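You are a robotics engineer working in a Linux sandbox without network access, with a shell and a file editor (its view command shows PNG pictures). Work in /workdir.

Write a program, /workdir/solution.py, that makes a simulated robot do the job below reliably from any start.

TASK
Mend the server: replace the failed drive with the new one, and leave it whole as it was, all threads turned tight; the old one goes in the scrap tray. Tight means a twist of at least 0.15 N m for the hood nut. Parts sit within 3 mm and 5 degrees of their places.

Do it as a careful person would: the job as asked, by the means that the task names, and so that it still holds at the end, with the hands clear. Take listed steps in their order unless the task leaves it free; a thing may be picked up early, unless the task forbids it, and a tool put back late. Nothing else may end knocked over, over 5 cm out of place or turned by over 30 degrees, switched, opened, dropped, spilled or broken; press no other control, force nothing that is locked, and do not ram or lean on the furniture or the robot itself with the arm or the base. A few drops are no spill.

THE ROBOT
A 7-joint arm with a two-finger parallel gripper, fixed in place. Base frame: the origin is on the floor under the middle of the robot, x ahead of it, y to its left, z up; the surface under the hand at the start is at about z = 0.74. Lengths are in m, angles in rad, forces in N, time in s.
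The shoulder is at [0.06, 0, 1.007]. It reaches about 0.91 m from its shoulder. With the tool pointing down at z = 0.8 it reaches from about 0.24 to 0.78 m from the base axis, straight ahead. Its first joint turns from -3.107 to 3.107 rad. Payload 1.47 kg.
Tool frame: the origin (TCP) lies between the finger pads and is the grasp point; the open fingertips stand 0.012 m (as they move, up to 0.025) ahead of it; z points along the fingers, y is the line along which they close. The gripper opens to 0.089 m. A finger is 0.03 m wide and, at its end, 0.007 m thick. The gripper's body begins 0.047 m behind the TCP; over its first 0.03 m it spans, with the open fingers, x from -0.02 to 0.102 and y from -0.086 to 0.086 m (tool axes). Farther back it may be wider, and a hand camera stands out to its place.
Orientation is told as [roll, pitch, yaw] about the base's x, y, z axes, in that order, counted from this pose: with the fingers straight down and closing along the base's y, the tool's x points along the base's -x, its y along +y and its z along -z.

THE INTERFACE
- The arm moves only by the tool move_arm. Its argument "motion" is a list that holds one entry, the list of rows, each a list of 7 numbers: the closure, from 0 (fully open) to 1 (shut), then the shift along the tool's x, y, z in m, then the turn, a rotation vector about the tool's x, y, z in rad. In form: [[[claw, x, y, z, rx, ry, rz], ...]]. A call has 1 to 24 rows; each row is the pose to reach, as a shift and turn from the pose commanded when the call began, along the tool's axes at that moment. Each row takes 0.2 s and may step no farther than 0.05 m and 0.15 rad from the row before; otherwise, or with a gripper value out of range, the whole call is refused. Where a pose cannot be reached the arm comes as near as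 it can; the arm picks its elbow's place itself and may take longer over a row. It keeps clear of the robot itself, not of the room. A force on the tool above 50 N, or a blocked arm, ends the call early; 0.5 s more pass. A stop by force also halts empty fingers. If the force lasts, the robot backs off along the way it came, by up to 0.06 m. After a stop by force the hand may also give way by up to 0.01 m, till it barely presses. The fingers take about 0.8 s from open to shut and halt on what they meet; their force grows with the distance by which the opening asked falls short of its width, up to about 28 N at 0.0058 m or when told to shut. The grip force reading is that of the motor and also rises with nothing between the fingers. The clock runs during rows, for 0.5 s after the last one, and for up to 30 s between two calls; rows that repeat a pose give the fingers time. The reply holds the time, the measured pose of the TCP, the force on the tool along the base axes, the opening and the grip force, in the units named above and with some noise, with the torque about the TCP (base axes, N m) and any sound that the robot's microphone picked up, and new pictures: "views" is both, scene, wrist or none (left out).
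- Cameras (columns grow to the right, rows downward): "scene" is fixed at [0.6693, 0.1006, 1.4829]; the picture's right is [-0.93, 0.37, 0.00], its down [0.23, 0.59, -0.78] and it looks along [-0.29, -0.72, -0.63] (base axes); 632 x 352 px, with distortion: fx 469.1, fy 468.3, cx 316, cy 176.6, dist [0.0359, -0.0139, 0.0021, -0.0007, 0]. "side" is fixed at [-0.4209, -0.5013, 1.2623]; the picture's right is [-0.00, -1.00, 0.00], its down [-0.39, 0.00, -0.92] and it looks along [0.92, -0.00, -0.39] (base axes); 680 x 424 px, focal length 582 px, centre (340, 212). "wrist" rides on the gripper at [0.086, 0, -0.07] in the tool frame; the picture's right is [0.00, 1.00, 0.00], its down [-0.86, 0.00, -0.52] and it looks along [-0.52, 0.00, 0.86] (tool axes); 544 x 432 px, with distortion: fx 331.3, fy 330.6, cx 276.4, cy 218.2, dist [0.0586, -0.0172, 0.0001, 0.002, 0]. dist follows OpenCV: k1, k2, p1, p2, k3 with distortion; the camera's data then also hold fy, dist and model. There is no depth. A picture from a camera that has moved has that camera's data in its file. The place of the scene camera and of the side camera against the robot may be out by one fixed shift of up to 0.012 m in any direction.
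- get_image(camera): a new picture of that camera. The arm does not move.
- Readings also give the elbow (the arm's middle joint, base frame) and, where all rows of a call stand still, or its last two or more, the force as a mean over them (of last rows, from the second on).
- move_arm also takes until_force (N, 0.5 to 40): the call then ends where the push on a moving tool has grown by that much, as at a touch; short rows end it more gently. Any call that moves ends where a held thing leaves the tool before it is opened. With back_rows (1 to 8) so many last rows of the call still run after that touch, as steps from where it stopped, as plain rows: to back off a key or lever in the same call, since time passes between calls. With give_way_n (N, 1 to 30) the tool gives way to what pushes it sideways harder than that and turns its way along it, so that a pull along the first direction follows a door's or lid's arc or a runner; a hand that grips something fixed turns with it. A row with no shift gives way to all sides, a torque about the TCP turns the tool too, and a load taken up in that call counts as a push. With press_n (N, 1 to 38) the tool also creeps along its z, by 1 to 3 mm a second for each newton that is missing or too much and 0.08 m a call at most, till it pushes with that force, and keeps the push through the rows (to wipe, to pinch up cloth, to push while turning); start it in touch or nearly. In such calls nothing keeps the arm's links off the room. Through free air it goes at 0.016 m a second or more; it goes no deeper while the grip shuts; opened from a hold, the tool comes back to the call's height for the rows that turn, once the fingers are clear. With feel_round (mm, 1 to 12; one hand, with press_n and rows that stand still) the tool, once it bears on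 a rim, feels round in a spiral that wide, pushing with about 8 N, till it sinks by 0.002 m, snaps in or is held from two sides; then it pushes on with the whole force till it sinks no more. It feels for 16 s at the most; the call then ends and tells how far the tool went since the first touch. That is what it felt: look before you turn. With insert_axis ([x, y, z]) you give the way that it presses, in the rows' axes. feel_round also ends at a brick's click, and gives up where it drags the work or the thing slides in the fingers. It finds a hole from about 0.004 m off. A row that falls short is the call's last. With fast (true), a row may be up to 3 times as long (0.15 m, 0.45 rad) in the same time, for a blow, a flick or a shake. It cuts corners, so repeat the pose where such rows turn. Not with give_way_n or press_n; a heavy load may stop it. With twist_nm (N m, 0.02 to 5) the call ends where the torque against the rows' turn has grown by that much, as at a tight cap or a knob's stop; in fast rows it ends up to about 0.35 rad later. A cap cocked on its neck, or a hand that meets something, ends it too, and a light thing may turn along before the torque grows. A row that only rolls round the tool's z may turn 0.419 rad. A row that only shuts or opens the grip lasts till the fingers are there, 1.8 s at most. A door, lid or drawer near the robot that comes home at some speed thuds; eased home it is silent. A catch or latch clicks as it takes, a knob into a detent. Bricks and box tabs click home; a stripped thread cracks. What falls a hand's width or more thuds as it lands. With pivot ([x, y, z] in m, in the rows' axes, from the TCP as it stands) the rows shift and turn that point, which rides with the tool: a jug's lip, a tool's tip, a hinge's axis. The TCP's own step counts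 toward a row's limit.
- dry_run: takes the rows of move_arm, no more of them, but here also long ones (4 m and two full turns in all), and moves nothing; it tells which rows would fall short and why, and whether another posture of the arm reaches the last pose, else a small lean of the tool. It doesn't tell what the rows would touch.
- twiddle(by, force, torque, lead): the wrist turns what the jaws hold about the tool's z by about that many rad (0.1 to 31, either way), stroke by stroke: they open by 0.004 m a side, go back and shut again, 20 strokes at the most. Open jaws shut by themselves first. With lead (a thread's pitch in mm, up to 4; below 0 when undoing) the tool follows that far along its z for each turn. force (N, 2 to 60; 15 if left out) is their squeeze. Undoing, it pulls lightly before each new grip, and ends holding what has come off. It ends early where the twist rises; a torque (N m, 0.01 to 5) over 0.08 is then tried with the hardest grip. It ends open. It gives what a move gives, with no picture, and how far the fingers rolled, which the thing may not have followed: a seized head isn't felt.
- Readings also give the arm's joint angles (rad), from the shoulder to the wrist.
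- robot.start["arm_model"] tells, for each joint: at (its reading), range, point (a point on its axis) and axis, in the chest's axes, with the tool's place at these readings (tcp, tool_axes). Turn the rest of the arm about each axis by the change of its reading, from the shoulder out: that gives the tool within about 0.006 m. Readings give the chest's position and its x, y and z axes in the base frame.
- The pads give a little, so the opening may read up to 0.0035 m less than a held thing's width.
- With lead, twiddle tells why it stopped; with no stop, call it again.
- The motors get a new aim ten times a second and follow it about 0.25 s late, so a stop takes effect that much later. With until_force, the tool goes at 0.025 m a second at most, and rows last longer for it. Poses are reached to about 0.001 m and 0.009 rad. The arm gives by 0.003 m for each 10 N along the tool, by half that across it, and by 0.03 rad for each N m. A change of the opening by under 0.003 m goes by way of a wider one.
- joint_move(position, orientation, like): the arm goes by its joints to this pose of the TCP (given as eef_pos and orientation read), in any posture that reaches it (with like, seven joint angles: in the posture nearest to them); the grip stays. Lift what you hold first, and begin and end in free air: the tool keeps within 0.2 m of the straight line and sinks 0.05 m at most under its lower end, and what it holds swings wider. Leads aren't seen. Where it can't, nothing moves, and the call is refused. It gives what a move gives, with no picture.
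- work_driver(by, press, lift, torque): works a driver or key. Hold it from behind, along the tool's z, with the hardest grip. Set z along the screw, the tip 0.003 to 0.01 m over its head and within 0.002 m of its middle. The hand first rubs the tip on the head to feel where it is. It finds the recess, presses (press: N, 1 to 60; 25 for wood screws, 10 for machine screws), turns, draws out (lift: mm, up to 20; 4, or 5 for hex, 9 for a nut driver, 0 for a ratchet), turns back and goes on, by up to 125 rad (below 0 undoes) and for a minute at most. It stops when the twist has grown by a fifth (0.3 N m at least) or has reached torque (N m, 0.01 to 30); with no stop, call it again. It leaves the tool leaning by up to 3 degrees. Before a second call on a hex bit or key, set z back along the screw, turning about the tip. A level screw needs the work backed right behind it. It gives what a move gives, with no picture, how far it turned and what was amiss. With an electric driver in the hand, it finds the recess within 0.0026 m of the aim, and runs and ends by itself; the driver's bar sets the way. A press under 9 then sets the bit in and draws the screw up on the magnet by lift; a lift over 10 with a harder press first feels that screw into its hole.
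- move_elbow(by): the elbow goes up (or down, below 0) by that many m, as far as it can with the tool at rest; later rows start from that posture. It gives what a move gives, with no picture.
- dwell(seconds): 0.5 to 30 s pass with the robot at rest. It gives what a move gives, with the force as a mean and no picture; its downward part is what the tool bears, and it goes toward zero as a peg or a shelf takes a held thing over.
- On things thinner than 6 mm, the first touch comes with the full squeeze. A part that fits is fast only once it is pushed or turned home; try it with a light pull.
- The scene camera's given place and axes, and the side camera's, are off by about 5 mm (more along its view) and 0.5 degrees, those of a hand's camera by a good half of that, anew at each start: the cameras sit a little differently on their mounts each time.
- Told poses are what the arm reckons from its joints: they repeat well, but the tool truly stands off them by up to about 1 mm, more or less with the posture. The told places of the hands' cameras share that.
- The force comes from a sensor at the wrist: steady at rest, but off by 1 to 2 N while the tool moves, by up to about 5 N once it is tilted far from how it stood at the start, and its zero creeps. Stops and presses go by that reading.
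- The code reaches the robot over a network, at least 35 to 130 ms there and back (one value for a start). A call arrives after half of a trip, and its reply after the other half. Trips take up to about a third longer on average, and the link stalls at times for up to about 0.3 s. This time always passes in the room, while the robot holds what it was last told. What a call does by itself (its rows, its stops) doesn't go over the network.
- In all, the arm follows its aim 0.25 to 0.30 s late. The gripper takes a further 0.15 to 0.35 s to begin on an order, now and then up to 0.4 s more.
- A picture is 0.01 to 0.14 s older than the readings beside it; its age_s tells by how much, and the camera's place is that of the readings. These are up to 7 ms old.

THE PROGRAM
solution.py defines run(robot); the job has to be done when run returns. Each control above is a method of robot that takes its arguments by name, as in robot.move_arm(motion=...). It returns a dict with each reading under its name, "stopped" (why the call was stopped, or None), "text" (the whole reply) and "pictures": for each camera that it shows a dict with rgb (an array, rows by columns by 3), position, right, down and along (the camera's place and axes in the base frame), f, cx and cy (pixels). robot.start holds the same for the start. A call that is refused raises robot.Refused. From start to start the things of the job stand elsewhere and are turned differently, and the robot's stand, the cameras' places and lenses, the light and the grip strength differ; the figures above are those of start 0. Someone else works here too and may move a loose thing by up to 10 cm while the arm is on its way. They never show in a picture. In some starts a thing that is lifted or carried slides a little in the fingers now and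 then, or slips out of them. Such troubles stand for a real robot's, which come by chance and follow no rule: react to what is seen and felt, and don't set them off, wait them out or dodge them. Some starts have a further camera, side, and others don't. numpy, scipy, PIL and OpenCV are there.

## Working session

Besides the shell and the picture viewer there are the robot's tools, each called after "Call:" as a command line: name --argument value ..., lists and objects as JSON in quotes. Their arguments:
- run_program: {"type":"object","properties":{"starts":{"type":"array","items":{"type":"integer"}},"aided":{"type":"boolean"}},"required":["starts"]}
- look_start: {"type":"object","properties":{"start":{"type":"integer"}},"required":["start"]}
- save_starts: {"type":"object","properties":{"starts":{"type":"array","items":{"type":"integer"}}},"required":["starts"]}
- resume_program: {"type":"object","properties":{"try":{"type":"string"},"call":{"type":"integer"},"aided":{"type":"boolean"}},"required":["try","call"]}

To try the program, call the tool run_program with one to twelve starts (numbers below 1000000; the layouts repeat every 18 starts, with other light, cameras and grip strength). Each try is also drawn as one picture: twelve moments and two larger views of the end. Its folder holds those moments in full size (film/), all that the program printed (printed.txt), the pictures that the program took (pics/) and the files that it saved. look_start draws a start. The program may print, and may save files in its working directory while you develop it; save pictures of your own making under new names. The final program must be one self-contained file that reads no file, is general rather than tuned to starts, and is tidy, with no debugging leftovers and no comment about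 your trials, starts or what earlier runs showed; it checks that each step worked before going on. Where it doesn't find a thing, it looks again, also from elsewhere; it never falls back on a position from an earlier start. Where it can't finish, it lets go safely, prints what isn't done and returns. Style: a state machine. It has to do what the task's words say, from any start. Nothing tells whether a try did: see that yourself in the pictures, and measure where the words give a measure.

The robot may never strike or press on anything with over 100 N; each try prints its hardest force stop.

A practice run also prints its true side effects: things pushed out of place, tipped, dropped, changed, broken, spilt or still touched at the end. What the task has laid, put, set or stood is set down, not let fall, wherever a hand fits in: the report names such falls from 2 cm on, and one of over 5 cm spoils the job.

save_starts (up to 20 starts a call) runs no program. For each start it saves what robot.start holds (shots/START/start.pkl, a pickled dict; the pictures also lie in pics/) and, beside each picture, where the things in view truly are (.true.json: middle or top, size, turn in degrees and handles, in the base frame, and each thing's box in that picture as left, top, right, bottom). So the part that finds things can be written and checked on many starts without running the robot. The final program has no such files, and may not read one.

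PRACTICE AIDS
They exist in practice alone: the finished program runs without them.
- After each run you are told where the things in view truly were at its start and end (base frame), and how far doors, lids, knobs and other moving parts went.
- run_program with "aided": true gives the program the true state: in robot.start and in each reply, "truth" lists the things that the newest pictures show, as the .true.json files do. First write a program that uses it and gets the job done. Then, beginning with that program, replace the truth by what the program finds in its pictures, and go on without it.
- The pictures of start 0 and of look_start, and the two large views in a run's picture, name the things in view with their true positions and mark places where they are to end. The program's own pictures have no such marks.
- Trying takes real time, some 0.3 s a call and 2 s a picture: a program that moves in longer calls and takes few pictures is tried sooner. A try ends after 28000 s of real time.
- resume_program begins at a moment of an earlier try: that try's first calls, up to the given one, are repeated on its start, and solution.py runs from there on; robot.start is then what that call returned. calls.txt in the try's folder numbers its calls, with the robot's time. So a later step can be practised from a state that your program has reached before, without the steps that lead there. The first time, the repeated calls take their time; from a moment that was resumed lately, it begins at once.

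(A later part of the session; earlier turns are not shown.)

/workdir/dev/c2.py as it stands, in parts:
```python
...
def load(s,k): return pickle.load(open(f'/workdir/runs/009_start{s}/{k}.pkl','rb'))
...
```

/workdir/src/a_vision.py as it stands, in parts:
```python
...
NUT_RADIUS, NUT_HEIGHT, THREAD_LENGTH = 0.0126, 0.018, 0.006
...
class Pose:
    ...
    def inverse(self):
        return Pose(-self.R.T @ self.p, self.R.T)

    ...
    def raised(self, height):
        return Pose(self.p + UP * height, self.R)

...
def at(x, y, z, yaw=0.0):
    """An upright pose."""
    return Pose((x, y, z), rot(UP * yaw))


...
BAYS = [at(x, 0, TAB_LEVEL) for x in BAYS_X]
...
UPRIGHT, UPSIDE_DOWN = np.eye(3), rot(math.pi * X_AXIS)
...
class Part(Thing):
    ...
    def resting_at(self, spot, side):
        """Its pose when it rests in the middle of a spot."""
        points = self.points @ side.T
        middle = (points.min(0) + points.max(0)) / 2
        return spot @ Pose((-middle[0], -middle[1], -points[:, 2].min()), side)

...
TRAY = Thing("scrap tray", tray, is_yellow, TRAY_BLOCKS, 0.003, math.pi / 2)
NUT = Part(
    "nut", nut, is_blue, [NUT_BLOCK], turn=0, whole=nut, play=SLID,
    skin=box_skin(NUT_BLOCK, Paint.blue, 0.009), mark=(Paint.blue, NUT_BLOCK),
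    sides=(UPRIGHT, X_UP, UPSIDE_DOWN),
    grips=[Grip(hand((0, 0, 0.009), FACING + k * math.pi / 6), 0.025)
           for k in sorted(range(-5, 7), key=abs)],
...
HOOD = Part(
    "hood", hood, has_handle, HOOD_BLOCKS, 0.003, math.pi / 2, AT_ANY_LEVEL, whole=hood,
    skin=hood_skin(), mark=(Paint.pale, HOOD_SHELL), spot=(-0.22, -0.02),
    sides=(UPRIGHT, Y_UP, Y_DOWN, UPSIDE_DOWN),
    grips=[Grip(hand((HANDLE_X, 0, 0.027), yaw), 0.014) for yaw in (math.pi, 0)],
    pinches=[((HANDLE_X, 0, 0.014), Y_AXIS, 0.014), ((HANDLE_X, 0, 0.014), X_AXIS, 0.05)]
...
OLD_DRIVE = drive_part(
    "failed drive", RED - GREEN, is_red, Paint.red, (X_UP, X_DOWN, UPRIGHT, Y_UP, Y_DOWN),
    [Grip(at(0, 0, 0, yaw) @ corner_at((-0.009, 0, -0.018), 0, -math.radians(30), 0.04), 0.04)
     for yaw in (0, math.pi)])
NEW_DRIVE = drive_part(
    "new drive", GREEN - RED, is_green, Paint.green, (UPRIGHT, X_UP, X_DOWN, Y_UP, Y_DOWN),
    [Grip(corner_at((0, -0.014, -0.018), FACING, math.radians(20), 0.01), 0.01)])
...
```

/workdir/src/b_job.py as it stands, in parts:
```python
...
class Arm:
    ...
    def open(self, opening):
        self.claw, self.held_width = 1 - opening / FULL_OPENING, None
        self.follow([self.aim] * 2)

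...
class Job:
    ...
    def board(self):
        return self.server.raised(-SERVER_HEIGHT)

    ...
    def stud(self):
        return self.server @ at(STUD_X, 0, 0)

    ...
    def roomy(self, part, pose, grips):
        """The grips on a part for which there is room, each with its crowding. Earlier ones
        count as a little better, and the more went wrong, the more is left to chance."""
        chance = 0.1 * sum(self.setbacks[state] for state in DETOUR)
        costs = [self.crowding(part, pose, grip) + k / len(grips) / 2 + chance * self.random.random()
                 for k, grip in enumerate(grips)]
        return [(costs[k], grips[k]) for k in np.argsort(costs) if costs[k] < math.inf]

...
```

```bash
cd /workdir; sed -n 401,800p src/b_job.py; cat src/z_debug.py; cat tmp/inject.py
```

```text
            if spots:
                return spots
        raise Setback("there is no free place on the board")

    def held_pose(self):
        return self.arm.pose @ self.held

    def see_held(self):
        """Measures how the held part has slid or swung in the fingers, and gives its pose."""
        view, fits = self.camera.look(), []
        pivot = at(*view.tool((0, 0, 0.015)), view.tool.yaw)
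        lever = pivot.inverse() @ view.tool @ self.held
        for swing in sorted(np.arange(-0.8, 0.81, 0.1), key=abs):
            fits += [fit([view], self.part.whole, pivot.nudged((0, 0, -slide, 0, swing, 0)) @ lever,
                         self.part.play, pivot=pivot) for slide in (0, 0.004, 0.008, 0.012)]
            pose, share = max(fits, key=lambda found: found[1])
            if share > 0.7 or self.part.play is SLID:
                break
        if share > 0.55:
            self.held = view.tool.inverse() @ pose
        return self.held_pose()

    def stands_on_board(self, part):
        rest = part.resting_at(self.board, UPRIGHT)
        return is_upright(self.find(part)) and abs(self.find(part).p[2] - rest.p[2]) < 0.0025

    def lies_in_tray(self, part):
        points = (self.find(TRAY).inverse() @ self.find(part))(part.points)
        return (np.abs(points[:, :2]) < TRAY_HALF).all() and points[:, 2].max() < 0.005

    # -- handling

    def reach_for(self, part, grip=None):
        """Brings the open fingers round a part: in a given grip, or in the one for the job that
        has the most room. A part that stands upright is measured again on the way."""
        self.put_back()
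        pose = self.find(part)
        measure = not grip and is_upright(pose) and part is not OLD_DRIVE
        if not grip:
            grips = self.roomy(part, pose, part.grips)
            if not grips:
                raise Awkward(part)
            grip = grips[0][1]
        self.rise()
        self.arm.open(grip.opening)
        self.travel(backed_off(pose @ grip.tool, 0.07))
        views = [self.confirm(part, 0.012)] if measure else []
        self.arm.go(backed_off(self.places[part] @ grip.tool, 0.06))
        self.part, self.grip = part, grip
        self.held = grip.tool.inverse()
        self.arm.ease_down(self.places[part] @ grip.tool)
        if measure:
            views.append(self.confirm(part, 0.003))
            self.places[part] = fit(views, part.model, self.places[part], AT_ANY_LEVEL)[0]
        self.held = self.arm.pose.inverse() @ self.places[part]

    def lift(self, step):
        """Closes the fingers on the part, eases it out of its seat and lifts it clear."""
        self.arm.grip(self.grip.width)
        self.arm.go(backed_off(self.arm.aim, 0.01), 0.003)
        self.rise(step)

    def let_go(self, clearance=0.015):
        self.places[self.part], self.part = self.held_pose(), None
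        self.arm.open(min(self.grip.width + clearance, FULL_OPENING))

    def note_loss(self):
        """The part that the hand was after isn't in it, and so has to be searched for."""
        if self.part:
            self.lost.add(self.part)
            self.let_go()

    def set_down(self, target):
        """Sets the held part on the board."""
        self.travel(target.raised(0.05) @ self.held.inverse())
        self.see_held()
        self.arm.feel(target.raised(0.012) @ self.held.inverse(), step=0.005)
        self.arm.feel(target.raised(-0.006) @ self.held.inverse(), step=0.002)
        if self.see_held().p[2] - target.p[2] > 0.012:
            raise Setback(f"the {self.part.name} doesn't reach the board")
        part = self.part
        self.let_go()
        self.rise()
        self.places[part] = target

    def park(self):
        """Puts the held part aside, and sees that it stands there."""
        part, held = self.part, Grip(self.held.inverse(), self.grip.width)
        self.set_down(min(self.targets, key=lambda target: self.crowding(part, target, held)))
        self.confirm(part, 0.11)

    def seat(self, target, catch, force):
        """Lowers the held part into its place, at whose mouth it may catch that high above."""
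        self.arm.ease_down(target.raised(catch + 0.002) @ self.held.inverse())
        self.arm.feel(target.raised(-0.006) @ self.held.inverse(), force, step=0.002)
        if self.see_held().p[2] - target.p[2] > catch / 2:
            self.arm.feel_round(10)
            if self.see_held().p[2] - target.p[2] > catch / 2:
                raise Setback(f"the {self.part.name} doesn't go into its place")

    def take_nut(self):
        """Takes the nut, turning it off the stud if it is on it."""
        self.reach_for(NUT)
        axis = self.places[NUT].p[:2]
        if np.linalg.norm(axis - self.stud.p[:2]) < 0.005:
            for _ in range(6):
                if "come off" in self.arm.twiddle(-1):
                    break
                self.arm.go(hand((*axis, self.arm.pose.p[2]), self.arm.pose.yaw))
            else:
                raise Setback("the nut doesn't come off")
            self.held = self.grip.tool.inverse()
            self.places[NUT] = self.held_pose()
        self.lift(0.012)

    def put_back(self):
        """Puts what the hand still holds back where it came from."""
        if self.part:
            target = self.places[self.part] @ self.held.inverse()
            self.travel(target.at_height(self.clear_height(target)))
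            self.arm.feel(target.raised(-0.003))
            self.note_loss()

    def withdraw(self):
        """Frees the hand and takes it clear."""
        for action in (self.put_back, self.note_loss, lambda: self.server and self.arm.go(
                self.arm.aim.at_height(max(self.arm.aim.p[2], self.clear_height() + 0.08)))):
            try:
                action()
            except (Setback, self.robot.Refused) as trouble:
                print(f"Trying to take the hand clear: {trouble}")

    # -- the states

    def find_server(self):
        level = at(0, 0, TABLE_HEIGHT + BOARD_THICKNESS + SERVER_HEIGHT)
        fixed = [View(p) for name, p in self.robot.start["pictures"].items() if name != "wrist"]
        places = [pose.p for view in fixed if (pose := view.locate(CLOSED_SERVER, level, 0.8))]
        scene = fixed[0].camera
        centre = scene.p + scene.R[:, 2] * (TABLE_HEIGHT - scene.p[2]) / scene.R[2, 2]
        places += [(level @ at(0, 0, 0, azimuth(centre) + turn))((0.6, 0, 0))
                   for turn in (0, 0.5, -0.5)]
        for place in places:
            self.arm.swing(self.camera.aimed_at(place, 0.38, azimuth(-place)))
            self.server = self.camera.look().locate(CLOSED_SERVER, Pose(place), 0.3)
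            if self.server:
                return
        raise Setback("the server isn't to be seen")

    def calibrate(self):
        overview = self.camera.aimed_at((0, 0, 0), 0.3, FACING)
        sightings = []
        for stance in (overview, hand((0, -0.05, 0.11), 0), hand((STUD_X, 0, 0.09), FACING),
                       hand((0, -0.05, 0.11), math.pi)):
            self.travel(self.server @ stance)
            view = self.camera.look()
            pose = view.locate(CLOSED_SERVER, self.server, 0.03)
            if not pose:
                raise Setback("the hood isn't where it was seen")
            sightings.append((view, pose))
        self.server, miss = self.camera.calibrate(sightings, self.server)
        if miss > 0.5:
            raise Setback("the views of the hood don't agree")
        self.places = {NUT: self.stud.raised(NUT_HEIGHT), HOOD: self.server}

    def survey(self):
        self.stand = self.search_level(NEW_DRIVE, self.board @ at(0.18, 0, DRIVE_LENGTH))
        self.places[NEW_DRIVE] = self.stand
        self.places[TRAY] = self.search_level(TRAY, self.board @ at(0.27, 0, TRAY_HEIGHT))
        view = self.look_at(self.board @ at(*NUT.spot, 0), 0.36)
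        points = self.board(grid(0.4, 0.16) - (0, 0.02, 0))
        self.board_shade = np.median(shade(view.colours(points)[view.shows(points)]), 0)

    def unscrew_nut(self):
        if self.stands_on_board(NUT):
            return "lift_hood"
        self.targets = [NUT.resting_at(spot @ at(0, 0, 0, k * math.pi / 6), UPRIGHT)
                        for spot in self.find_spots(NUT, 0.035)
                        for k in sorted(range(-5, 7), key=abs)]
        self.take_nut()

    def park_nut(self):
        self.park()

    def lift_hood(self):
        if self.stands_on_board(HOOD):
            return "pull_old_drive"
        self.targets = [HOOD.resting_at(spot, UPRIGHT) for spot in self.find_spots(HOOD, 0.1)]
        self.reach_for(HOOD)
        self.lift(0.01)

    def park_hood(self):
        self.park()

    def pull_old_drive(self):
        if not self.bay:
            view = self.find_open_server()
            failed = [bay for bay in BAYS if is_red(view, self.server @ bay)]
            if len(failed) != 1:
                raise Setback("no drive has the red tab of a failed one")
            self.bay = failed[0]
            self.places[OLD_DRIVE] = self.server @ self.bay
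        if self.lies_in_tray(OLD_DRIVE):
            return "fetch_new_drive"
        self.reach_for(OLD_DRIVE)
        self.lift(0.01)

    def scrap_old_drive(self):
        """Sets the drive's foot on the tray's floor, then lowers its tab."""
        self.see_held()
        place = self.find(TRAY)
        if (place.R.T @ place.p)[1] < 0:
            place = place @ at(0, 0, 0, math.pi)
        floor = place @ at(0, 0, TRAY_WALL - TRAY_HEIGHT)
        turn = hand((0, 0, 0), place.yaw + FACING, math.radians(48))

        def above(height, held):
            return Pose(floor((0, 0.066, height)) - (turn @ held)(FOOT), turn.R)

        self.travel(above(0.09, self.held))
        self.see_held()
        self.confirm(TRAY, 0.004)
        self.arm.feel(above(0.02, self.held), 3, 0.005)
        self.arm.feel(above(0.006, self.held), 3, 0.002)
        if self.held_pose()(FOOT)[2] - floor.p[2] > 0.02:
            raise Setback("the drive doesn't reach the tray's floor")
        self.held = self.grip.tool.inverse()
        self.arm.feel(above(-0.003, self.held), 4, 0.003)
        self.let_go()
        self.arm.go(self.arm.aim.nudged((0, 0, -0.05, 0, 0, 0)).raised(0.05), 0.015)
        flat = levelled(self.places[OLD_DRIVE]).at_height(floor.p[2] + 0.0085)
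        pose, share = fit([self.look_at(flat, 0.34)], OLD_DRIVE.whole, flat, ON_A_LEVEL, (20, 10, 5, 2))
        self.places[OLD_DRIVE] = pose
        if share < 0.6 or not self.lies_in_tray(OLD_DRIVE):
            self.lost |= {OLD_DRIVE, TRAY}
            raise Setback("the drive isn't seen to lie in the tray")

    def fetch_new_drive(self):
        offset = (self.server @ self.bay).nudge_to(self.find(NEW_DRIVE))
        if (np.abs(offset) < (0.005, 0.005, 0.02, 0.1, 0.1, 0.2)).all():
            return "press_new_drive"
        self.reach_for(NEW_DRIVE)
        self.lift(0.008)

    def insert_new_drive(self):
        catch = DRIVE_LENGTH - TAB_LEVEL + DECK_LEVEL
        target = self.server @ self.bay @ self.held.inverse()
        self.travel(target.at_height(self.clear_height(target)))
        self.see_held()
        self.server = self.camera.look().locate(OPEN_SERVER, self.server, 0.11) or self.server
        target = self.server @ self.bay
        self.travel(target.raised(catch + 0.03) @ self.held.inverse())
        self.arm.feel(target.raised(catch + 0.008) @ self.held.inverse())
        self.arm.feel(target.raised(catch + 0.002) @ self.held.inverse())
        self.arm.feel(target.raised(0.006) @ self.held.inverse(), 5)
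        if self.held_pose().p[2] - target.p[2] > 0.03:
            self.arm.feel_round(8)
            if self.held_pose().p[2] - target.p[2] > 0.03:
                raise Setback("the drive doesn't go into its bay")
        self.arm.go(self.arm.aim.raised(-0.014), 0.001, until_force=12)
        self.let_go(0.008)

    def press_new_drive(self):
        tab = self.server @ self.bay
        self.lost.add(NEW_DRIVE)
        self.rise()
        self.arm.open(0.0)
        press = tab @ hand((0, 0, fingertip(0)), FACING)
        self.travel(press.raised(0.03))
        self.arm.feel(press.raised(0.004))
        self.arm.go(press.raised(-0.008), 0.001, until_force=10)
        height = self.arm.pose.p[2] - press.p[2]
        self.rise()
        self.arm.open(0.03)
        view = self.find_open_server()
        if abs(height) > 0.004 or not is_green(view, self.server @ self.bay):
            raise Setback("the new drive isn't level with the others")
        self.places[NEW_DRIVE] = self.server @ self.bay
        self.lost.remove(NEW_DRIVE)

    def fetch_hood(self):
        self.reach_for(HOOD)
        self.lift(0.015)

    def fit_hood(self):
        self.travel(self.server.raised(0.06) @ self.held.inverse())
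        self.see_held()
        self.seat(self.server, 0.017, 5)
        self.let_go()
        self.rise()
        self.places[HOOD] = self.server
        self.confirm(HOOD, 0.003)

    def fetch_nut(self):
        self.take_nut()

    def start_nut(self):
        self.travel(self.stud.raised(0.09) @ NUT.grips[0].tool)
        self.see_held()
        self.tip = self.camera.look().locate(STUD, self.stud.raised(STUD_HEIGHT), 0.003)
        if not self.tip:
            raise Setback("the stud isn't to be seen")
        target = self.tip.raised(THREAD_LENGTH + NUT_HEIGHT - STUD_HEIGHT)
        self.seat(at(*target.p, self.held_pose().yaw), STUD_HEIGHT - THREAD_LENGTH, 4)

    def tighten_nut(self):
        for _ in range(6):
            if "torque asked" in self.arm.twiddle(1, torque=TIGHTENING_TORQUE):
                break
            self.arm.go(hand((*self.tip.p[:2], self.server.p[2] + 0.03), self.arm.pose.yaw))
        else:
            raise Setback("the nut doesn't come tight")
        self.note_loss()
        self.travel(self.stud.raised(0.07) @ NUT.grips[0].tool)
        seated = self.tip.raised(NUT_HEIGHT - STUD_HEIGHT)
        pose = recognise([self.camera.look()], NUT, [seated], UP_AND_DOWN)
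        if not pose or abs(pose.p[2] - seated.p[2]) > 0.002:
            raise Setback("the nut isn't down on the hood")

    def lift_awkward_part(self):
        part = self.awkward
        self.put_back()
        spots = self.find_spots(part, np.ptp(part.points, axis=0).max() / 2 + 0.01)
        for moves in (1, 2, None):
            if move := self.plan_move(part, self.find(part), spots, moves):
                break
        else:
            self.lost.add(part)
            raise Setback(f"there is no room to grip the {part.name}")
        grip, *self.targets = move
        self.reach_for(part, grip)
        self.lift(0.01)

    def set_part_right(self):
        self.set_down(self.targets[0])
        self.lost.add(self.awkward)


def run(robot):
    Job(robot).run()


# ================= debug appendix (not in the final program)
import pickle as _pk, sys as _sys, traceback as _tb
_LOG = open('log.txt', 'w'); _REC = []
def _log(*a): print(*a, file=_LOG, flush=True)
def _vec(P): return np.round(np.r_[P.p * 1000, np.degrees(Rotation.from_matrix(P.R).as_euler('xyz'))], 1).tolist()
class _Rec:
    def __init__(s, r): s._r = r; s.start = r.start; s.Refused = r.Refused; s.n = 0; _REC.append(('start', {}, _strip(r.start)))
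    def __getattr__(s, name):
        def call(**kw):
            res = getattr(s._r, name)(**kw); s.n += 1
            _REC.append((name, kw, _strip(res)))
            ex = [l for l in res['text'].split('\n') if l.startswith(('heard', 'stopped', 'fingers', 'strokes', 'felt', 'feel', 'short', 'row')) or 'short' in l or 'touch' in l]
            opts = {k: v for k, v in kw.items() if k not in ('motion', 'position', 'orientation', 'like', 'insert_axis')}
            if name == 'get_image': _log(s.n, 'PIC', res.get('eef_pos'))
            else: _log(s.n, name[:4], len(kw.get('motion', [[]])[0]), opts or '', res['t'], res['eef_pos'], res['orientation'], 'F', res.get('mean force', res['force']), 'w', res['opening'], 'J', np.round(res['joint angles'], 1)[[0, 1, 2, 6]].tolist(), '; '.join(ex)[:260].replace('the force on the tool changed by as much as was asked; the commanded pose now lies on the row\'s line, as far along as the tool got', 'FORCE'))
            return res
        return call
def _strip(res):
    res = dict(res); res['pictures'] = {k: {a: b for a, b in v.items() if a != 'rgb'} for k, v in (res.get('pictures') or {}).items()}
    return res
def _wrap_states():
    for n in list(STEPS) + list(DETOUR) + ['withdraw']:
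        def w(f, n=n):
            def g(self):
                _log('==', n)
                try: return f(self)
                except Setback as e:
                    _log('!! SETBACK', n, e); raise
            return g
        setattr(Job, n, w(getattr(Job, n)))
_wrap_states()
_rec0 = recognise; _fit0 = fit; _FITS = []; _JOB = []
def fit(*a, **k):
    r = _fit0(*a, **k); _FITS.append(r); return r
def recognise(views, thing, *a, **k):
    _FITS.clear(); P = _rec0(views, thing, *a, **k); S = _JOB[0].server
    q = [f[1] for f in _FITS if f[0] is P]
    other = max([0] + [f[1] for f in _FITS if P is None or np.linalg.norm(f[0].p - P.p) > 0.002 or (thing.turn and np.linalg.norm(f[0].nudge_to(P)[3:]) > 0.1)])
    _log('   see', thing.name, 'NONE' if P is None else '%.2f %s' % (q[0], _vec(S.inverse() @ P if S else P)), 'other %.2f' % other)
    return P
_held0 = Job.see_held
def _held(self, *a):
    _FITS.clear(); P = _held0(self, *a)
    _log('   held', self.part.name, '%.2f' % max(f[1] for f in _FITS), _vec(self.server.inverse() @ P), 'slip', _vec(self.grip.tool @ self.held)); return P
Job.see_held = _held
_lift0 = Job.lift
def _lift(self, step):
    _log('   take', self.part.name, _vec(self.server.inverse() @ self.places[self.part]), 'w', self.grip.width, 'off', _vec(self.grip.tool @ self.held)); _lift0(self, step)
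Job.lift = _lift
_TN = {'nut': ('hood nut', -0.009), 'hood': ('server hood', -0.01), 'failed drive': ('failed drive', -0.062), 'new drive': ('drive', -0.062)}
def _tilt(P): return round(math.degrees(math.acos(np.clip(P.R[2, 2], -1, 1))))
_rest0 = resting_pose
def resting_pose(views, paints, part, mark, *a):
    _FITS.clear(); P = _rest0(views, paints, part, mark, *a); S = _JOB[0].server; n, z = _TN[part.name]
    T = [t for x in _REC[-4:] for t in x[2].get('truth', []) if t['name'] == n]; c = mark if P is None else P((0, 0, z))
    T = sorted(T, key=lambda t: np.linalg.norm(t['centre'] - c))[:1]
    _log('   FOUND', part.name, 'NONE %.2f' % max([0] + [f[1] for f in _FITS]) if P is None else '%.2f tilt %d yaw %d' % ([f[1] for f in _FITS if f[0] is P][0], _tilt(P), math.degrees(wrap(P.yaw - S.yaw))), np.round(S.inverse()(c) * 1000).astype(int).tolist(),
         *[('err', np.round((c - t['centre']) * 1000).astype(int).tolist(), 'true tilt', t.get('tilt', 0)) for t in T])
    _SNAP.append(dict(call=_JOB[0].robot.n, part=part.name, mark=mark, obstacles=[(p.p, p.R, b) for p, b in a[1]], shade=_JOB[0].board_shade)); _pk.dump(_SNAP, open('snap.pkl', 'wb'))
    return P
_SNAP = []
_plan0 = Job.plan_move
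def _plan(self, part, pose, spots, moves):
    m = _plan0(self, part, pose, spots, moves); S = self.server
    def tl(P): T = S.inverse() @ P @ m[0].tool; return 'yaw %d tilt %d' % (math.degrees(T.yaw), math.degrees(math.asin(-T.R[2, 0])))
    if pose is self.places[part]: _log('   PLAN', moves, m and ('w', m[0].width, 'pick', tl(pose), 'place', tl(m[1]), _vec(S.inverse() @ m[1])))
    return m
Job.plan_move = _plan
_cal0 = Camera.calibrate
def _cal(self, *a):
    r = _cal0(self, *a); _log('   mount', _vec(self.told.inverse() @ self.mount), 'server', _vec(r[0]), 'miss %.2f' % r[1]); return r
Camera.calibrate = _cal
def run(robot):
    job = Job(_Rec(robot)); _JOB.append(job)
    try: job.run()
    except Exception: _log(_tb.format_exc()); print(_tb.format_exc()[-1200:])
    finally: _pk.dump(_REC, open('rec.pkl', 'wb'))

# ---- injected drops: _PLAN maps a state name to the carried distance at which the fingers open
_PLAN = {}; _CUR = {'state': None, 'dist': 0.0}
_move0 = Arm.move
def _move(self, poses, **o):
    job = _JOB[0]
    if not self.held_width: _CUR['dist'] = 0.0
    key = job.part and (job.part.name, 'back' if (job.part in (NUT, HOOD) and job.bay) else 'out')
    if key in _PLAN and self.held_width and 'press_n' not in o:
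        P = np.array([self.aim.p] + [p.p for p in poses]); d = _CUR['dist'] + np.cumsum(np.linalg.norm(np.diff(P, axis=0), axis=1))
        if d[-1] > _PLAN[key]:
            k = int(np.argmax(d > _PLAN[key])); _log('   INJECT', key, round(_PLAN.pop(key), 3), _vec(job.server.inverse() @ poses[k] @ job.held))
            c = 1 - (self.held_width + 0.007) / FULL_OPENING
            rows = [[c if i >= max(k - 1, 0) else self.claw, *self.aim.nudge_to(p).tolist()] for i, p in enumerate(poses[:k + 3])]
            self.robot.move_arm(motion=[rows]); 
            return self.note(self.robot.move_arm(motion=[[[1.0, 0, 0, 0, 0, 0, 0]] * 3]))
        _CUR['dist'] = d[-1]
    return _move0(self, poses, **o)
Arm.move = _move
def _truth(job, names):
    for t in _REC[-1][2].get('truth', []):
        if t['name'] in names:
            c = job.server.inverse()(t['centre'])
            if t['name'] == 'drive' and abs(c[1]) < 0.003 and abs(c[2] + 0.068) < 0.003: continue
            _log('   TRUTH', t['name'], np.round(c * 1000).tolist(), 'yaw', round(t['yaw'] - math.degrees(job.server.yaw)), 'tilt', t.get('tilt'))
def _rng(robot): return np.random.default_rng(int(robot.start['pictures']['wrist']['rgb'].astype(np.int64).sum()))
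_LEN = {'nut': .33, 'hood': .45, 'failed drive': .66, 'new drive': .42}
```

```bash
cd /workdir; cat dev/lib.py; cat dev/f1.py; cat lg.sh; cat ed.py; cat pic.py; ls runs tmp dev
```

```text
import pickle,glob,re,sys,time
exec(open('/workdir/src/a_vision.py').read()+open('/workdir/src/b_job.py').read())
def unvec(v): return Pose(np.array(v[:3])/1000, Rotation.from_euler('xyz',v[3:],degrees=True).as_matrix())
def vec(P): return np.round(np.r_[P.p*1000,np.degrees(Rotation.from_matrix(P.R).as_euler('xyz'))],1).tolist()
class Run:
    def __init__(s,name):
        s.name=name; s.d='/workdir/runs/'+(name.replace('s','_start') if 'start' not in name else name)
        s.R=pickle.load(open(s.d+'/rec.pkl','rb')); s.log=open(s.d+'/log.txt').read()
        m=re.findall(r'mount (\[.*?\]) server (\[.*?\])',s.log)[-1]; s.server=unvec(eval(m[1]))
        p=s.R[0][2]['pictures']['wrist']; s.told=s.tool(0).inverse()@Pose(p['position'],camera_axes(p)); s.mount=s.told@unvec(eval(m[0]))
        s.files=sorted(glob.glob(s.d+'/pics/*_wrist.png'))
    def tool(s,n):
        while 'eef_pos' not in s.R[n][2] or s.R[n][2]['eef_pos'] is None: n-=1
        r=s.R[n][2]; s.opening=r['opening']; return Pose(r['eef_pos'],Rotation.from_euler('xyz',r['orientation']).as_matrix()@FINGERS_DOWN)
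    def view(s,n):
        k=sum('wrist' in x[2]['pictures'] for x in s.R[:n]); p=dict(s.R[n][2]['pictures']['wrist']); p['rgb']=cv2.imread(s.files[k])[...,::-1]
        t=Pose(s.tool(n).p,camera_axes(p)@s.told.R.T); return View(p,t@s.mount,t,s.opening)
    def pics(s,n,count): return [i for i in range(n,len(s.R)) if s.R[i][0]=='get_image'][:count]
    def truth(s,n,name): return [t for t in s.R[n][2].get('truth',[]) if t['name']==name]
    def seen(s,name):
        return s.server@unvec(eval(re.findall(r'see %s \d.\d\d (\[.*?\])'%name,s.log)[0]))
def image(v): return np.ascontiguousarray((255*(v.rgb/255)**0.75).astype(np.uint8)[...,::-1])
def crop(v,centre,pts=(),half=60,scale=3,col=(0,0,255)):
    c=v.project(np.array([centre]))[0]; M=np.array([[scale,0,scale*(half-c[0])],[0,scale,scale*(half-c[1])]])
    im=cv2.warpAffine(image(v),M,(round(2*half*scale),)*2,flags=cv2.INTER_CUBIC)
    if len(pts):
        for q in v.project(np.array(pts))@M[:,:2].T+M[:,2]: cv2.circle(im,tuple(np.round(q*8).astype(int).tolist()),6,col,-1,cv2.LINE_AA,3)
    return im
def sheet(ims,cols,out='/workdir/tmp/a.png'):
    ims=[cv2.resize(i,ims[0].shape[1::-1]) for i in ims]
    while len(ims)%cols: ims.append(0*ims[0])
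    cv2.imwrite(out,np.vstack([np.hstack(ims[i:i+cols]) for i in range(0,len(ims),cols)]))
exec(open('/workdir/src/a_vision.py').read())
import pickle,glob,re,sys,time
src=open('/workdir/dev/lib.py').read().split('\n',2)[2]; exec(src)
rows=pickle.load(open('/workdir/tmp/drops016.pkl','rb'))
TH={'nut':(NUT,'hood nut',(0,0,-0.009),22),'hood':(HOOD,'server hood',(0,0,-0.01),125),'failed drive':(OLD_DRIVE,'failed drive',(0,0,-0.062),85),'new drive':(NEW_DRIVE,'drive',(0,0,-0.062),85)}
def case(name,row):
    thing,tn,c,half=TH[name]; r=Run('016s'+row[0]); S=r.server; ns=row[2]; views=[r.view(n) for n in ns]
    T=[t for k in ns for t in r.truth(k,tn) if tn!='drive' or np.abs(S.inverse()(t['centre'])-(0,0,-0.068))[1:].max()>0.004]
    v0=r.view(r.pics(int(re.search(r'== unscrew_nut\n(\d+)',r.log)[1]),1)[0]); b=S(grid(0.3,0.17,-0.142,0.02)).reshape(-1,3); board=np.median(shade(v0.colours(b[v0.shows(b)])-1),0)
    return r,S,views,T,board

def obstacles(r,S,thing,bay):
    o=[(S,SERVER_BLOCKS+BENCH),(r.seen('scrap tray'),TRAY.blocks+[block(*TRAY_HALF,-0.024,-0.028)])]+[(S@at(x,0,TAB_LEVEL),DRIVE_BLOCKS) for x in BAYS_X if x!=bay]
    if thing is NUT: o.append((S,HOOD_BLOCKS))
    if thing is not NEW_DRIVE: o.append((r.seen('new drive'),[STAND]))
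    return o
NUT_ATT=[Pose((0,0,0),rot((0,a,0))) for a in (0,math.pi)]+[at(0,0,0,k*math.pi/6)@Pose((0,0,0),rot((0,math.pi/2,0))) for k in range(12)]
if __name__=='__main__':
  name=sys.argv[1]; thing,tn,c,half=TH[name]; ims=[]
  for row in rows[name]:
    r,S,views,T,board=case(name,row); t0=time.time()
    bay=min(BAYS_X,key=lambda x:abs(x-float(re.search(r'take failed drive \[(-?[\d.]+)',r.log)[1])/1000)); covers=[(S@at(x,0,TAB_LEVEL),TAB+[(0,0,0),(.003,.003,.003)]) for x in BAYS_X if x!=bay and thing is NEW_DRIVE]
    O=obstacles(r,S,thing,bay)
    for v in views: v.screens+=[(S,SERVER_BLOCKS[:1])]+O[2:]
    paints=[v.paints(board,covers) for v in views]; around=at(*views[0].camera.p[:2],S.p[2]-0.142,S.yaw)
    M=marks(views,paints,thing,around); t1=time.time()
    found=[]; pts=points_in(thing.blocks)
    if T and len(M): M=sorted(M[:5],key=lambda m:np.linalg.norm(m-T[0]['centre'])); print('mark',np.round((M[0]-T[0]['centre'])*1000),end=' ')
    for m in M[:1]:
        if thing is NUT: G=[Pose(m)@a@Pose((0,0,0.008)) for a in NUT_ATT]
        else: G=[P@at(0,0,0,k) for P,sc in likely_poses(views,paints,thing,m) for k in (0,math.pi)]
        for P in G:
            vs=[v for v in views if len(v.edges_of(thing.whole,P))>=6]
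            if len(vs)<2: continue
            Q,sh=fit(vs,thing.whole,P,(.005,.005,.005,.03,.002,.002) if thing is NUT and abs(P.R[2,2])<.5 else NEAR_A_LEVEL if thing is NUT else ANY_WAY)
            gap=min(gaps((o.inverse()@Q)(pts),b).min() for o,b in O)
            found.append((sh-30*min(abs(gap),0.01),sh,gap,Q,vs))
    tr=T and np.array(T[0]['centre'])
    if not found: print(row[0],'none',len(M),T and np.round(S.inverse()(tr)*1000)); continue
    _,sh,gap,Q,vs=max(found,key=lambda f:f[0]); tilt=lambda P:round(math.degrees(math.acos(np.clip(P.R[2,2],-1,1))))
    oth=max([f for f in found if np.abs(f[3].R[:,2]-Q.R[:,2]).max()>0.3] or [(0,0,0,Q)],key=lambda f:f[0])
    print(row[0],len(M),'v',len(vs),'share %.2f gap %.1f'%(sh,gap*1000),T and np.round((Q(c)-tr)*1000,1),tilt(Q),'true',T and T[0].get('tilt'),'other %.2f %.2f %d'%(oth[0],oth[1],tilt(oth[3])))
    v=max(vs,key=lambda v:len(v.edges_of(thing.whole,Q))); ims.append(crop(v,Q(c),Q(v.edges_of(thing.whole,Q)[:,:3]),half,120/half))
  sheet(ims,6,'/workdir/tmp/f_%s.png'%name[:3])
#!/bin/sh
# lg.sh run from to : compact log lines between call numbers
awk -v a=$2 -v b=$3 '/^[0-9]+ /{n=$1} n>=a && n<=b' runs/$1/log.txt | sed -e "s/{'until_force': \([0-9]*\)}/uf\1/; s/PIC None/PIC/; s/, /,/g; s/stopped in row/stop/" | cut -c1-${4:-190}
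"""tiny edit helper: from ed import *; A.sub(old,new); B.sub(...); save()"""
class F:
    def __init__(s,p): s.p=p; s.t=open(p).read()
    def sub(s,old,new):
        assert s.t.count(old)==1,(s.t.count(old),old); s.t=s.t.replace(old,new)
    def between(s,a,b,new):
        assert s.t.count(a)==1,(s.t.count(a),a); i=s.t.index(a); j=s.t.index(b,i+1) if b else len(s.t); s.t=s.t[:i]+new+s.t[j:]
A=F('/workdir/src/a_vision.py'); B=F('/workdir/src/b_job.py'); Z=F('/workdir/src/z_debug.py')
def save():
    for f in (A,B,Z): open(f.p,'w').write(f.t)
"""python pic.py cols scale run:call run:call ... -> tmp/a.png (wrist pictures by log call number)"""
import sys,pickle,glob,cv2,numpy as np
def picfile(run,n):
    R=pickle.load(open(f'/workdir/runs/{run}/rec.pkl','rb'))
    k=sum('wrist' in x[2]['pictures'] for x in R[:n]); return sorted(glob.glob(f'/workdir/runs/{run}/pics/*_wrist.png'))[k]
def grid_(ims,cols,out='/workdir/tmp/a.png'):
    while len(ims)%cols: ims.append(0*ims[0])
    cv2.imwrite(out,np.vstack([np.hstack(ims[i:i+cols]) for i in range(0,len(ims),cols)]))
if __name__=='__main__':
    cols,sc=int(sys.argv[1]),float(sys.argv[2]); ims=[]
    for a in sys.argv[3:]:
        run,n=a.split(':'); run=run.replace('s','_start') if 'start' not in run else run
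        im=cv2.imread(picfile(run,int(n))); im=(255*(im/255.)**0.75).astype(np.uint8)
        im=cv2.resize(im,None,fx=sc,fy=sc,interpolation=cv2.INTER_AREA if sc<1 else cv2.INTER_CUBIC); cv2.putText(im,a,(4,16),0,0.5,(0,255,255),1); ims.append(im)
    grid_(ims,cols)
dev:
aided009.py
all.sh
bundle.py
c2.py
common.py
f1.py
f2.py
h2.py
h3.py
hood1.py
lib.py
m1.py
m2.py
m3.py
r1.py
t1.py
t10.py
t11.py
t12.py
t13.py
t2.py
t3.py
t4.py
t5.py
t6.py
t7.py
t8.py
t9.py
u1.py
u2.py
u3.py
u4.py
v1.py
v2.py

runs:
002_start4
003_start4
004_start4
005_start4
006_start4
007_start4
008_start4
009_start0
009_start1
009_start10
009_start11
009_start12
009_start2
009_start3
009_start5
009_start6
009_start7
009_start8
009_start9
010_start5
011_start1
011_start2
011_start7
012_start1
012_start4
013_start100
013_start101
013_start102
013_start103
013_start104
013_start105
013_start106
013_start107
013_start108
013_start109
013_start110
013_start111
014_start13
014_start14
015_start15
015_start16
015_start17
015_start18
016_start19
016_start20
016_start21
016_start22
016_start23
016_start24
016_start25
016_start26
016_start27
016_start28
016_start29
016_start34

tmp:
a.png
drops016.pkl
exp_acc.py
exp_drop.py
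f_fai.png
f_hoo.png
f_new.png
f_nut.png
inject.py
log.txt
m.png
m1.png
m2.png
m3.png
mounts.pkl
o1.txt
o2.txt
scene0.png
scene1.png
side0.png
side1.png
src_v1
src_v2
wrist0.png
wrist1.png
```

```bash
cd /workdir; ls shots/0 shots/0/pics; python - <<'E'
import json
for t in json.load(open('/workdir/shots/0/pics/000_scene.true.json')) if isinstance(json.load(open('/workdir/shots/0/pics/000_scene.true.json')),list) else json.load(open('/workdir/shots/0/pics/000_scene.true.json')).values(): print(str(t)[:330])
E
grep -h "mount" runs/01[356]_*/log.txt | sed 's/.*server//' | head -40
```

```text
shots/0:
pics
start.pkl

shots/0/pics:
000_scene.json
000_scene.png
000_scene.true.json
000_side.json
000_side.png
000_side.true.json
000_wrist.json
000_wrist.png
000_wrist.true.json
0.0
[{'name': 'server hood', 'centre': [0.406, -0.477, 0.879], 'size': [0.164, 0.104, 0.062], 'yaw': -135.0, 'tilt': 0, 'foot_top_z': [0.848, 0.91], 'box': [287, 177, 373, 265]}, {'name': 'drive', 'centre': [0.314, -0.625, 0.81], 'size': [0.017, 0.076, 0.124], 'yaw': -135.0, 'tilt': 0, 'foot_top_z': [0.748, 0.872], 'box': [326, 159,
 [476.7, -405.4, 889.4, 0.0, 0.0, -134.9] miss 0.10
 [512.6, -441.1, 890.8, 0.0, 0.0, -135.2] miss 0.12
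 [405.5, -476.5, 889.8, 0.0, 0.0, -134.9] miss 0.09
 [476.8, -405.4, 890.7, 0.0, 0.0, -134.9] miss 0.11
 [405.7, -406.1, 890.1, 0.0, 0.0, -135.0] miss 0.09
 [476.9, -405.2, 889.1, 0.0, 0.0, -135.0] miss 0.10
 [405.9, -334.8, 889.4, 0.0, 0.0, -134.9] miss 0.09
 [335.4, -406.2, 889.3, 0.0, 0.0, -135.2] miss 0.09
 [405.7, -476.3, 889.4, 0.0, 0.0, -135.0] miss 0.11
 [441.2, -511.8, 889.5, 0.0, 0.0, -135.1] miss 0.09
 [300.3, -440.7, 889.4, 0.0, 0.0, -135.1] miss 0.09
 [441.1, -511.7, 890.0, 0.0, 0.0, -134.9] miss 0.11
 [476.5, -406.0, 889.7, 0.0, 0.0, -135.2] miss 0.09
 [405.6, -335.3, 890.0, 0.0, 0.0, -135.0] miss 0.09
 [335.2, -406.1, 890.2, 0.0, 0.0, -135.1] miss 0.08
 [405.7, -476.3, 889.7, 0.0, 0.0, -134.8] miss 0.10
 [440.4, -511.8, 888.7, 0.0, 0.0, -135.3] miss 0.08
 [299.9, -441.2, 889.8, 0.0, 0.0, -135.0] miss 0.10
 [441.5, -512.0, 888.3, 0.0, 0.0, -135.1] miss 0.12
 [405.8, -405.8, 889.9, 0.0, 0.0, -134.9] miss 0.09
 [441.2, -512.4, 891.4, 0.0, 0.0, -134.8] miss 0.09
 [476.8, -476.3, 889.6, 0.0, 0.0, -134.9] miss 0.10
 [440.7, -370.6, 889.5, 0.0, 0.0, -134.9] miss 0.09
 [440.9, -441.5, 889.7, 0.0, 0.0, -135.0] miss 0.08
 [476.1, -477.3, 889.5, 0.0, 0.0, -135.1] miss 0.08
 [477.1, -405.7, 891.7, 0.0, 0.0, -135.0] miss 0.11
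 [511.9, -441.4, 890.0, 0.0, 0.0, -135.2] miss 0.09
 [406.4, -335.0, 889.8, 0.0, 0.0, -135.2] miss 0.10
```

```bash
cd /workdir; cat > dev/o1.py <<'E'
exec(open('/workdir/dev/lib.py').read())
import json
def layout(k):
    T={}
    for f in glob.glob(f'/workdir/shots/{k}/pics/*.true.json'):
        d=json.load(open(f)); 
        for v in d.values():
            if isinstance(v,list):
                for t in v: T.setdefault(t['name'],[]).append(t)
    h=T['server hood'][0]; S=at(*h['centre'][:2],0.89,math.radians(h['yaw']))
    d=[t for t in T['drive'] if abs(S.inverse()(t['centre'])[0])>0.1][0]; tr=T['scrap tray'][0]
    return S,at(*d['centre'][:2],0.872,math.radians(d['yaw'])),at(*tr['centre'][:2],0.776,math.radians(tr['yaw']))
def fake(k,bay=None):
    j=object.__new__(Job); j.arm=object.__new__(Arm); j.server,j.stand,tray=layout(k); j.bay=bay; j.lost=set(); j.part=None
    j.places={NUT:j.stud.raised(NUT_HEIGHT),HOOD:j.server,NEW_DRIVE:j.stand,TRAY:tray}; j.setbacks=Counter(); j.random=np.random.default_rng(0)
    return j
if __name__=='__main__':
  for k in range(18):
    j=fake(k); S=j.server; t0=time.time(); f=lambda L:[round(c,2) for c,_ in L][:2]
    o=[k,np.round(S.p[:2],2).tolist(),'nut',f(j.roomy(NUT,j.places[NUT],NUT.grips))]
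    j.places[NUT]=NUT.resting_at(j.board@at(*NUT.spot,0),UPRIGHT); o+=['parked',f(j.roomy(NUT,j.places[NUT],NUT.grips)),'hood',f(j.roomy(HOOD,S,HOOD.grips))]
    j.places[HOOD]=HOOD.resting_at(j.board@at(*HOOD.spot,0),UPRIGHT); o+=['parked',f(j.roomy(HOOD,j.places[HOOD],HOOD.grips)),'old']
    for b in BAYS: j.bay=b; o+=[f(j.roomy(OLD_DRIVE,S@b,OLD_DRIVE.grips))]
    o+=['new',f(j.roomy(NEW_DRIVE,j.stand,NEW_DRIVE.grips)),round(time.time()-t0,1)]
    print(*o)
E
python dev/o1.py
```

```text
Traceback (most recent call last):
  File "/workdir/dev/o1.py", line 19, in <module>
    j=fake(k); S=j.server; t0=time.time(); f=lambda L:[round(c,2) for c,_ in L][:2]
  File "/workdir/dev/o1.py", line 14, in fake
    j=object.__new__(Job); j.arm=object.__new__(Arm); j.server,j.stand,tray=layout(k); j.bay=bay; j.lost=set(); j.part=None
                                                                            ~~~~~~^^^
  File "/workdir/dev/o1.py", line 12, in layout
    return S,at(*d['centre'][:2],0.872,math.radians(d['yaw'])),at(*tr['centre'][:2],0.776,math.radians(tr['yaw']))
                                                                   ~~^^^^^^^^^^
KeyError: 'centre'
```

```bash
cd /workdir; python - <<'E'
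import json
d=json.load(open('/workdir/shots/0/pics/000_scene.true.json'))
for k,v in d.items():
    if isinstance(v,list):
        for t in v: print({a:b for a,b in t.items() if a!='box'})
E
```

```text
{'name': 'server hood', 'centre': [0.406, -0.477, 0.879], 'size': [0.164, 0.104, 0.062], 'yaw': -135.0, 'tilt': 0, 'foot_top_z': [0.848, 0.91]}
{'name': 'drive', 'centre': [0.314, -0.625, 0.81], 'size': [0.017, 0.076, 0.124], 'yaw': -135.0, 'tilt': 0, 'foot_top_z': [0.748, 0.872]}
{'name': 'hood nut', 'centre': [0.363, -0.519, 0.899], 'size': [0.025, 0.025, 0.018], 'yaw': -135.0, 'tilt': 0, 'foot_top_z': [0.89, 0.908]}
{'name': 'scrap tray', 'top': [0.257, -0.699, 0.752], 'size': [0.148, 0.108], 'yaw': 144.0}
{'name': 'server', 'centre': [0.406, -0.477, 0.825], 'size': [0.164, 0.104, 0.155], 'yaw': -135.0, 'tilt': 0, 'foot_top_z': [0.748, 0.903]}
{'name': 'brown work board', 'centre': [0.392, -0.462, 0.761], 'size': [0.84, 0.356, 0.042], 'yaw': -135.0, 'tilt': 0, 'foot_top_z': [0.74, 0.782]}
```

```bash
cd /workdir; sed -i "s/at(\*tr\['centre'\]\[:2\],0.776,math.radians(tr\['yaw'\]))/at(*tr['top'][:2],0.776,math.radians(tr['yaw']+90))/" dev/o1.py; python dev/o1.py
```

```text
0 [0.41, -0.48] nut [np.float64(0.38), np.float64(0.42)] parked [np.float64(0.5), np.float64(0.63)] hood [np.float64(0.0), np.float64(0.25)] parked [np.float64(0.0), np.float64(0.25)] old [np.float64(0.0)] [np.float64(0.0), np.float64(0.57)] [np.float64(0.0), np.float64(0.25)] [np.float64(0.0), np.float64(0.25)] new [np.float64(0.0)] 0.2
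1 [0.44, -0.51] nut [np.float64(0.59), np.float64(0.63)] parked [np.float64(0.5), np.float64(0.63)] hood [np.float64(0.0), np.float64(0.25)] parked [np.float64(0.0), np.float64(0.25)] old [np.float64(0.0)] [np.float64(0.0), np.float64(0.77)] [np.float64(0.0), np.float64(0.67)] [np.float64(0.0), np.float64(0.93)] new [np.float64(0.0)] 0.2
2 [0.3, -0.44] nut [np.float64(0.38), np.float64(0.42)] parked [np.float64(0.5), np.float64(0.63)] hood [np.float64(0.0), np.float64(0.25)] parked [np.float64(0.0), np.float64(0.25)] old [np.float64(0.0)] [np.float64(0.0), np.float64(0.57)] [np.float64(0.0), np.float64(0.25)] [np.float64(0.0), np.float64(0.25)] new [np.float64(0.0)] 0.2
3 [0.44, -0.51] nut [np.float64(0.59), np.float64(0.63)] parked [np.float64(0.5), np.float64(0.63)] hood [np.float64(0.0), np.float64(0.25)] parked [np.float64(0.0), np.float64(0.25)] old [np.float64(0.0)] [np.float64(0.0), np.float64(0.77)] [np.float64(0.0), np.float64(0.67)] [np.float64(0.0), np.float64(0.93)] new [np.float64(0.0)] 0.2
4 [0.41, -0.41] nut [np.float64(0.38), np.float64(0.42)] parked [np.float64(0.5), np.float64(0.63)] hood [np.float64(0.0), np.float64(0.25)] parked [np.float64(0.0), np.float64(0.25)] old [np.float64(0.0)] [np.float64(0.0), np.float64(0.57)] [np.float64(0.0), np.float64(0.25)] [np.float64(0.0), np.float64(0.25)] new [np.float64(0.0)] 0.2
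5 [0.44, -0.51] nut [np.float64(0.59), np.float64(0.63)] parked [np.float64(0.5), np.float64(0.63)] hood [np.float64(0.0), np.float64(0.25)] parked [np.float64(0.0), np.float64(0.25)] old [np.float64(0.0)] [np.float64(0.0), np.float64(0.77)] [np.float64(0.0), np.float64(0.67)] [np.float64(0.0), np.float64(0.93)] new [np.float64(0.0)] 0.2
6 [0.48, -0.48] nut [np.float64(0.38), np.float64(0.42)] parked [np.float64(0.5), np.float64(0.63)] hood [np.float64(0.0), np.float64(0.25)] parked [np.float64(0.0), np.float64(0.25)] old [np.float64(0.0)] [np.float64(0.0), np.float64(0.57)] [np.float64(0.0), np.float64(0.32)] [np.float64(0.0), np.float64(0.52)] new [np.float64(0.0)] 0.2
7 [0.44, -0.37] nut [np.float64(0.38), np.float64(0.42)] parked [np.float64(0.5), np.float64(0.63)] hood [np.float64(0.0), np.float64(0.25)] parked [np.float64(0.0), np.float64(0.25)] old [np.float64(0.0)] [np.float64(0.0), np.float64(0.57)] [np.float64(0.0), np.float64(0.25)] [np.float64(0.0), np.float64(0.25)] new [np.float64(0.0)] 0.2
8 [0.44, -0.44] nut [np.float64(0.38), np.float64(0.42)] parked [np.float64(0.5), np.float64(0.63)] hood [np.float64(0.0), np.float64(0.25)] parked [np.float64(0.0), np.float64(0.25)] old [np.float64(0.0)] [np.float64(0.0), np.float64(0.57)] [np.float64(0.0), np.float64(0.25)] [np.float64(0.0), np.float64(0.25)] new [np.float64(0.0)] 0.2
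9 [0.48, -0.48] nut [np.float64(0.38), np.float64(0.42)] parked [np.float64(0.5), np.float64(0.63)] hood [np.float64(0.0), np.float64(0.25)] parked [np.float64(0.0), np.float64(0.25)] old [np.float64(0.0)] [np.float64(0.0), np.float64(0.57)] [np.float64(0.0), np.float64(0.32)] [np.float64(0.0), np.float64(0.52)] new [np.float64(0.0)] 0.2
10 [0.48, -0.41] nut [np.float64(0.38), np.float64(0.42)] parked [np.float64(0.5), np.float64(0.63)] hood [np.float64(0.0), np.float64(0.25)] parked [np.float64(0.0), np.float64(0.25)] old [np.float64(0.0)] [np.float64(0.0), np.float64(0.57)] [np.float64(0.0), np.float64(0.25)] [np.float64(0.0), np.float64(0.25)] new [np.float64(0.0)] 0.2
11 [0.51, -0.44] nut [np.float64(0.38), np.float64(0.42)] parked [np.float64(0.5), np.float64(0.63)] hood [np.float64(0.0), np.float64(0.25)] parked [np.float64(0.0), np.float64(0.25)] old [np.float64(0.25)] [np.float64(0.04), np.float64(0.57)] [np.float64(0.0), np.float64(0.25)] [np.float64(0.0), np.float64(0.25)] new [np.float64(0.0)] 0.2
12 [0.41, -0.48] nut [np.float64(0.38), np.float64(0.42)] parked [np.float64(0.5), np.float64(0.63)] hood [np.float64(0.0), np.float64(0.25)] parked [np.float64(0.0), np.float64(0.25)] old [np.float64(0.0)] [np.float64(0.0), np.float64(0.57)] [np.float64(0.0), np.float64(0.25)] [np.float64(0.0), np.float64(0.25)] new [np.float64(0.0)] 0.2
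13 [0.48, -0.41] nut [np.float64(0.38), np.float64(0.42)] parked [np.float64(0.5), np.float64(0.63)] hood [np.float64(0.0), np.float64(0.25)] parked [np.float64(0.0), np.float64(0.25)] old [np.float64(0.0)] [np.float64(0.0), np.float64(0.57)] [np.float64(0.0), np.float64(0.25)] [np.float64(0.0), np.float64(0.25)] new [np.float64(0.0)] 0.2
14 [0.41, -0.41] nut [np.float64(0.38), np.float64(0.42)] parked [np.float64(0.5), np.float64(0.63)] hood [np.float64(0.0), np.float64(0.25)] parked [np.float64(0.0), np.float64(0.25)] old [np.float64(0.0)] [np.float64(0.0), np.float64(0.57)] [np.float64(0.0), np.float64(0.25)] [np.float64(0.0), np.float64(0.25)] new [np.float64(0.0)] 0.2
15 [0.48, -0.41] nut [np.float64(0.38), np.float64(0.42)] parked [np.float64(0.5), np.float64(0.63)] hood [np.float64(0.0), np.float64(0.25)] parked [np.float64(0.0), np.float64(0.25)] old [np.float64(0.0)] [np.float64(0.0), np.float64(0.57)] [np.float64(0.0), np.float64(0.25)] [np.float64(0.0), np.float64(0.25)] new [np.float64(0.0)] 0.2
16 [0.41, -0.34] nut [np.float64(0.38), np.float64(0.42)] parked [np.float64(0.5), np.float64(0.63)] hood [np.float64(0.0), np.float64(0.25)] parked [np.float64(0.0), np.float64(0.25)] old [np.float64(0.0)] [np.float64(0.0), np.float64(0.57)] [np.float64(0.0), np.float64(0.25)] [np.float64(0.0), np.float64(0.25)] new [np.float64(0.0)] 0.2
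17 [0.34, -0.41] nut [np.float64(0.38), np.float64(0.42)] parked [np.float64(0.5), np.float64(0.63)] hood [np.float64(0.0), np.float64(0.25)] parked [np.float64(0.0), np.float64(0.25)] old [np.float64(0.0)] [np.float64(0.0), np.float64(0.57)] [np.float64(0.0), np.float64(0.25)] [np.float64(0.0), np.float64(0.25)] new [np.float64(0.0)] 0.2
```

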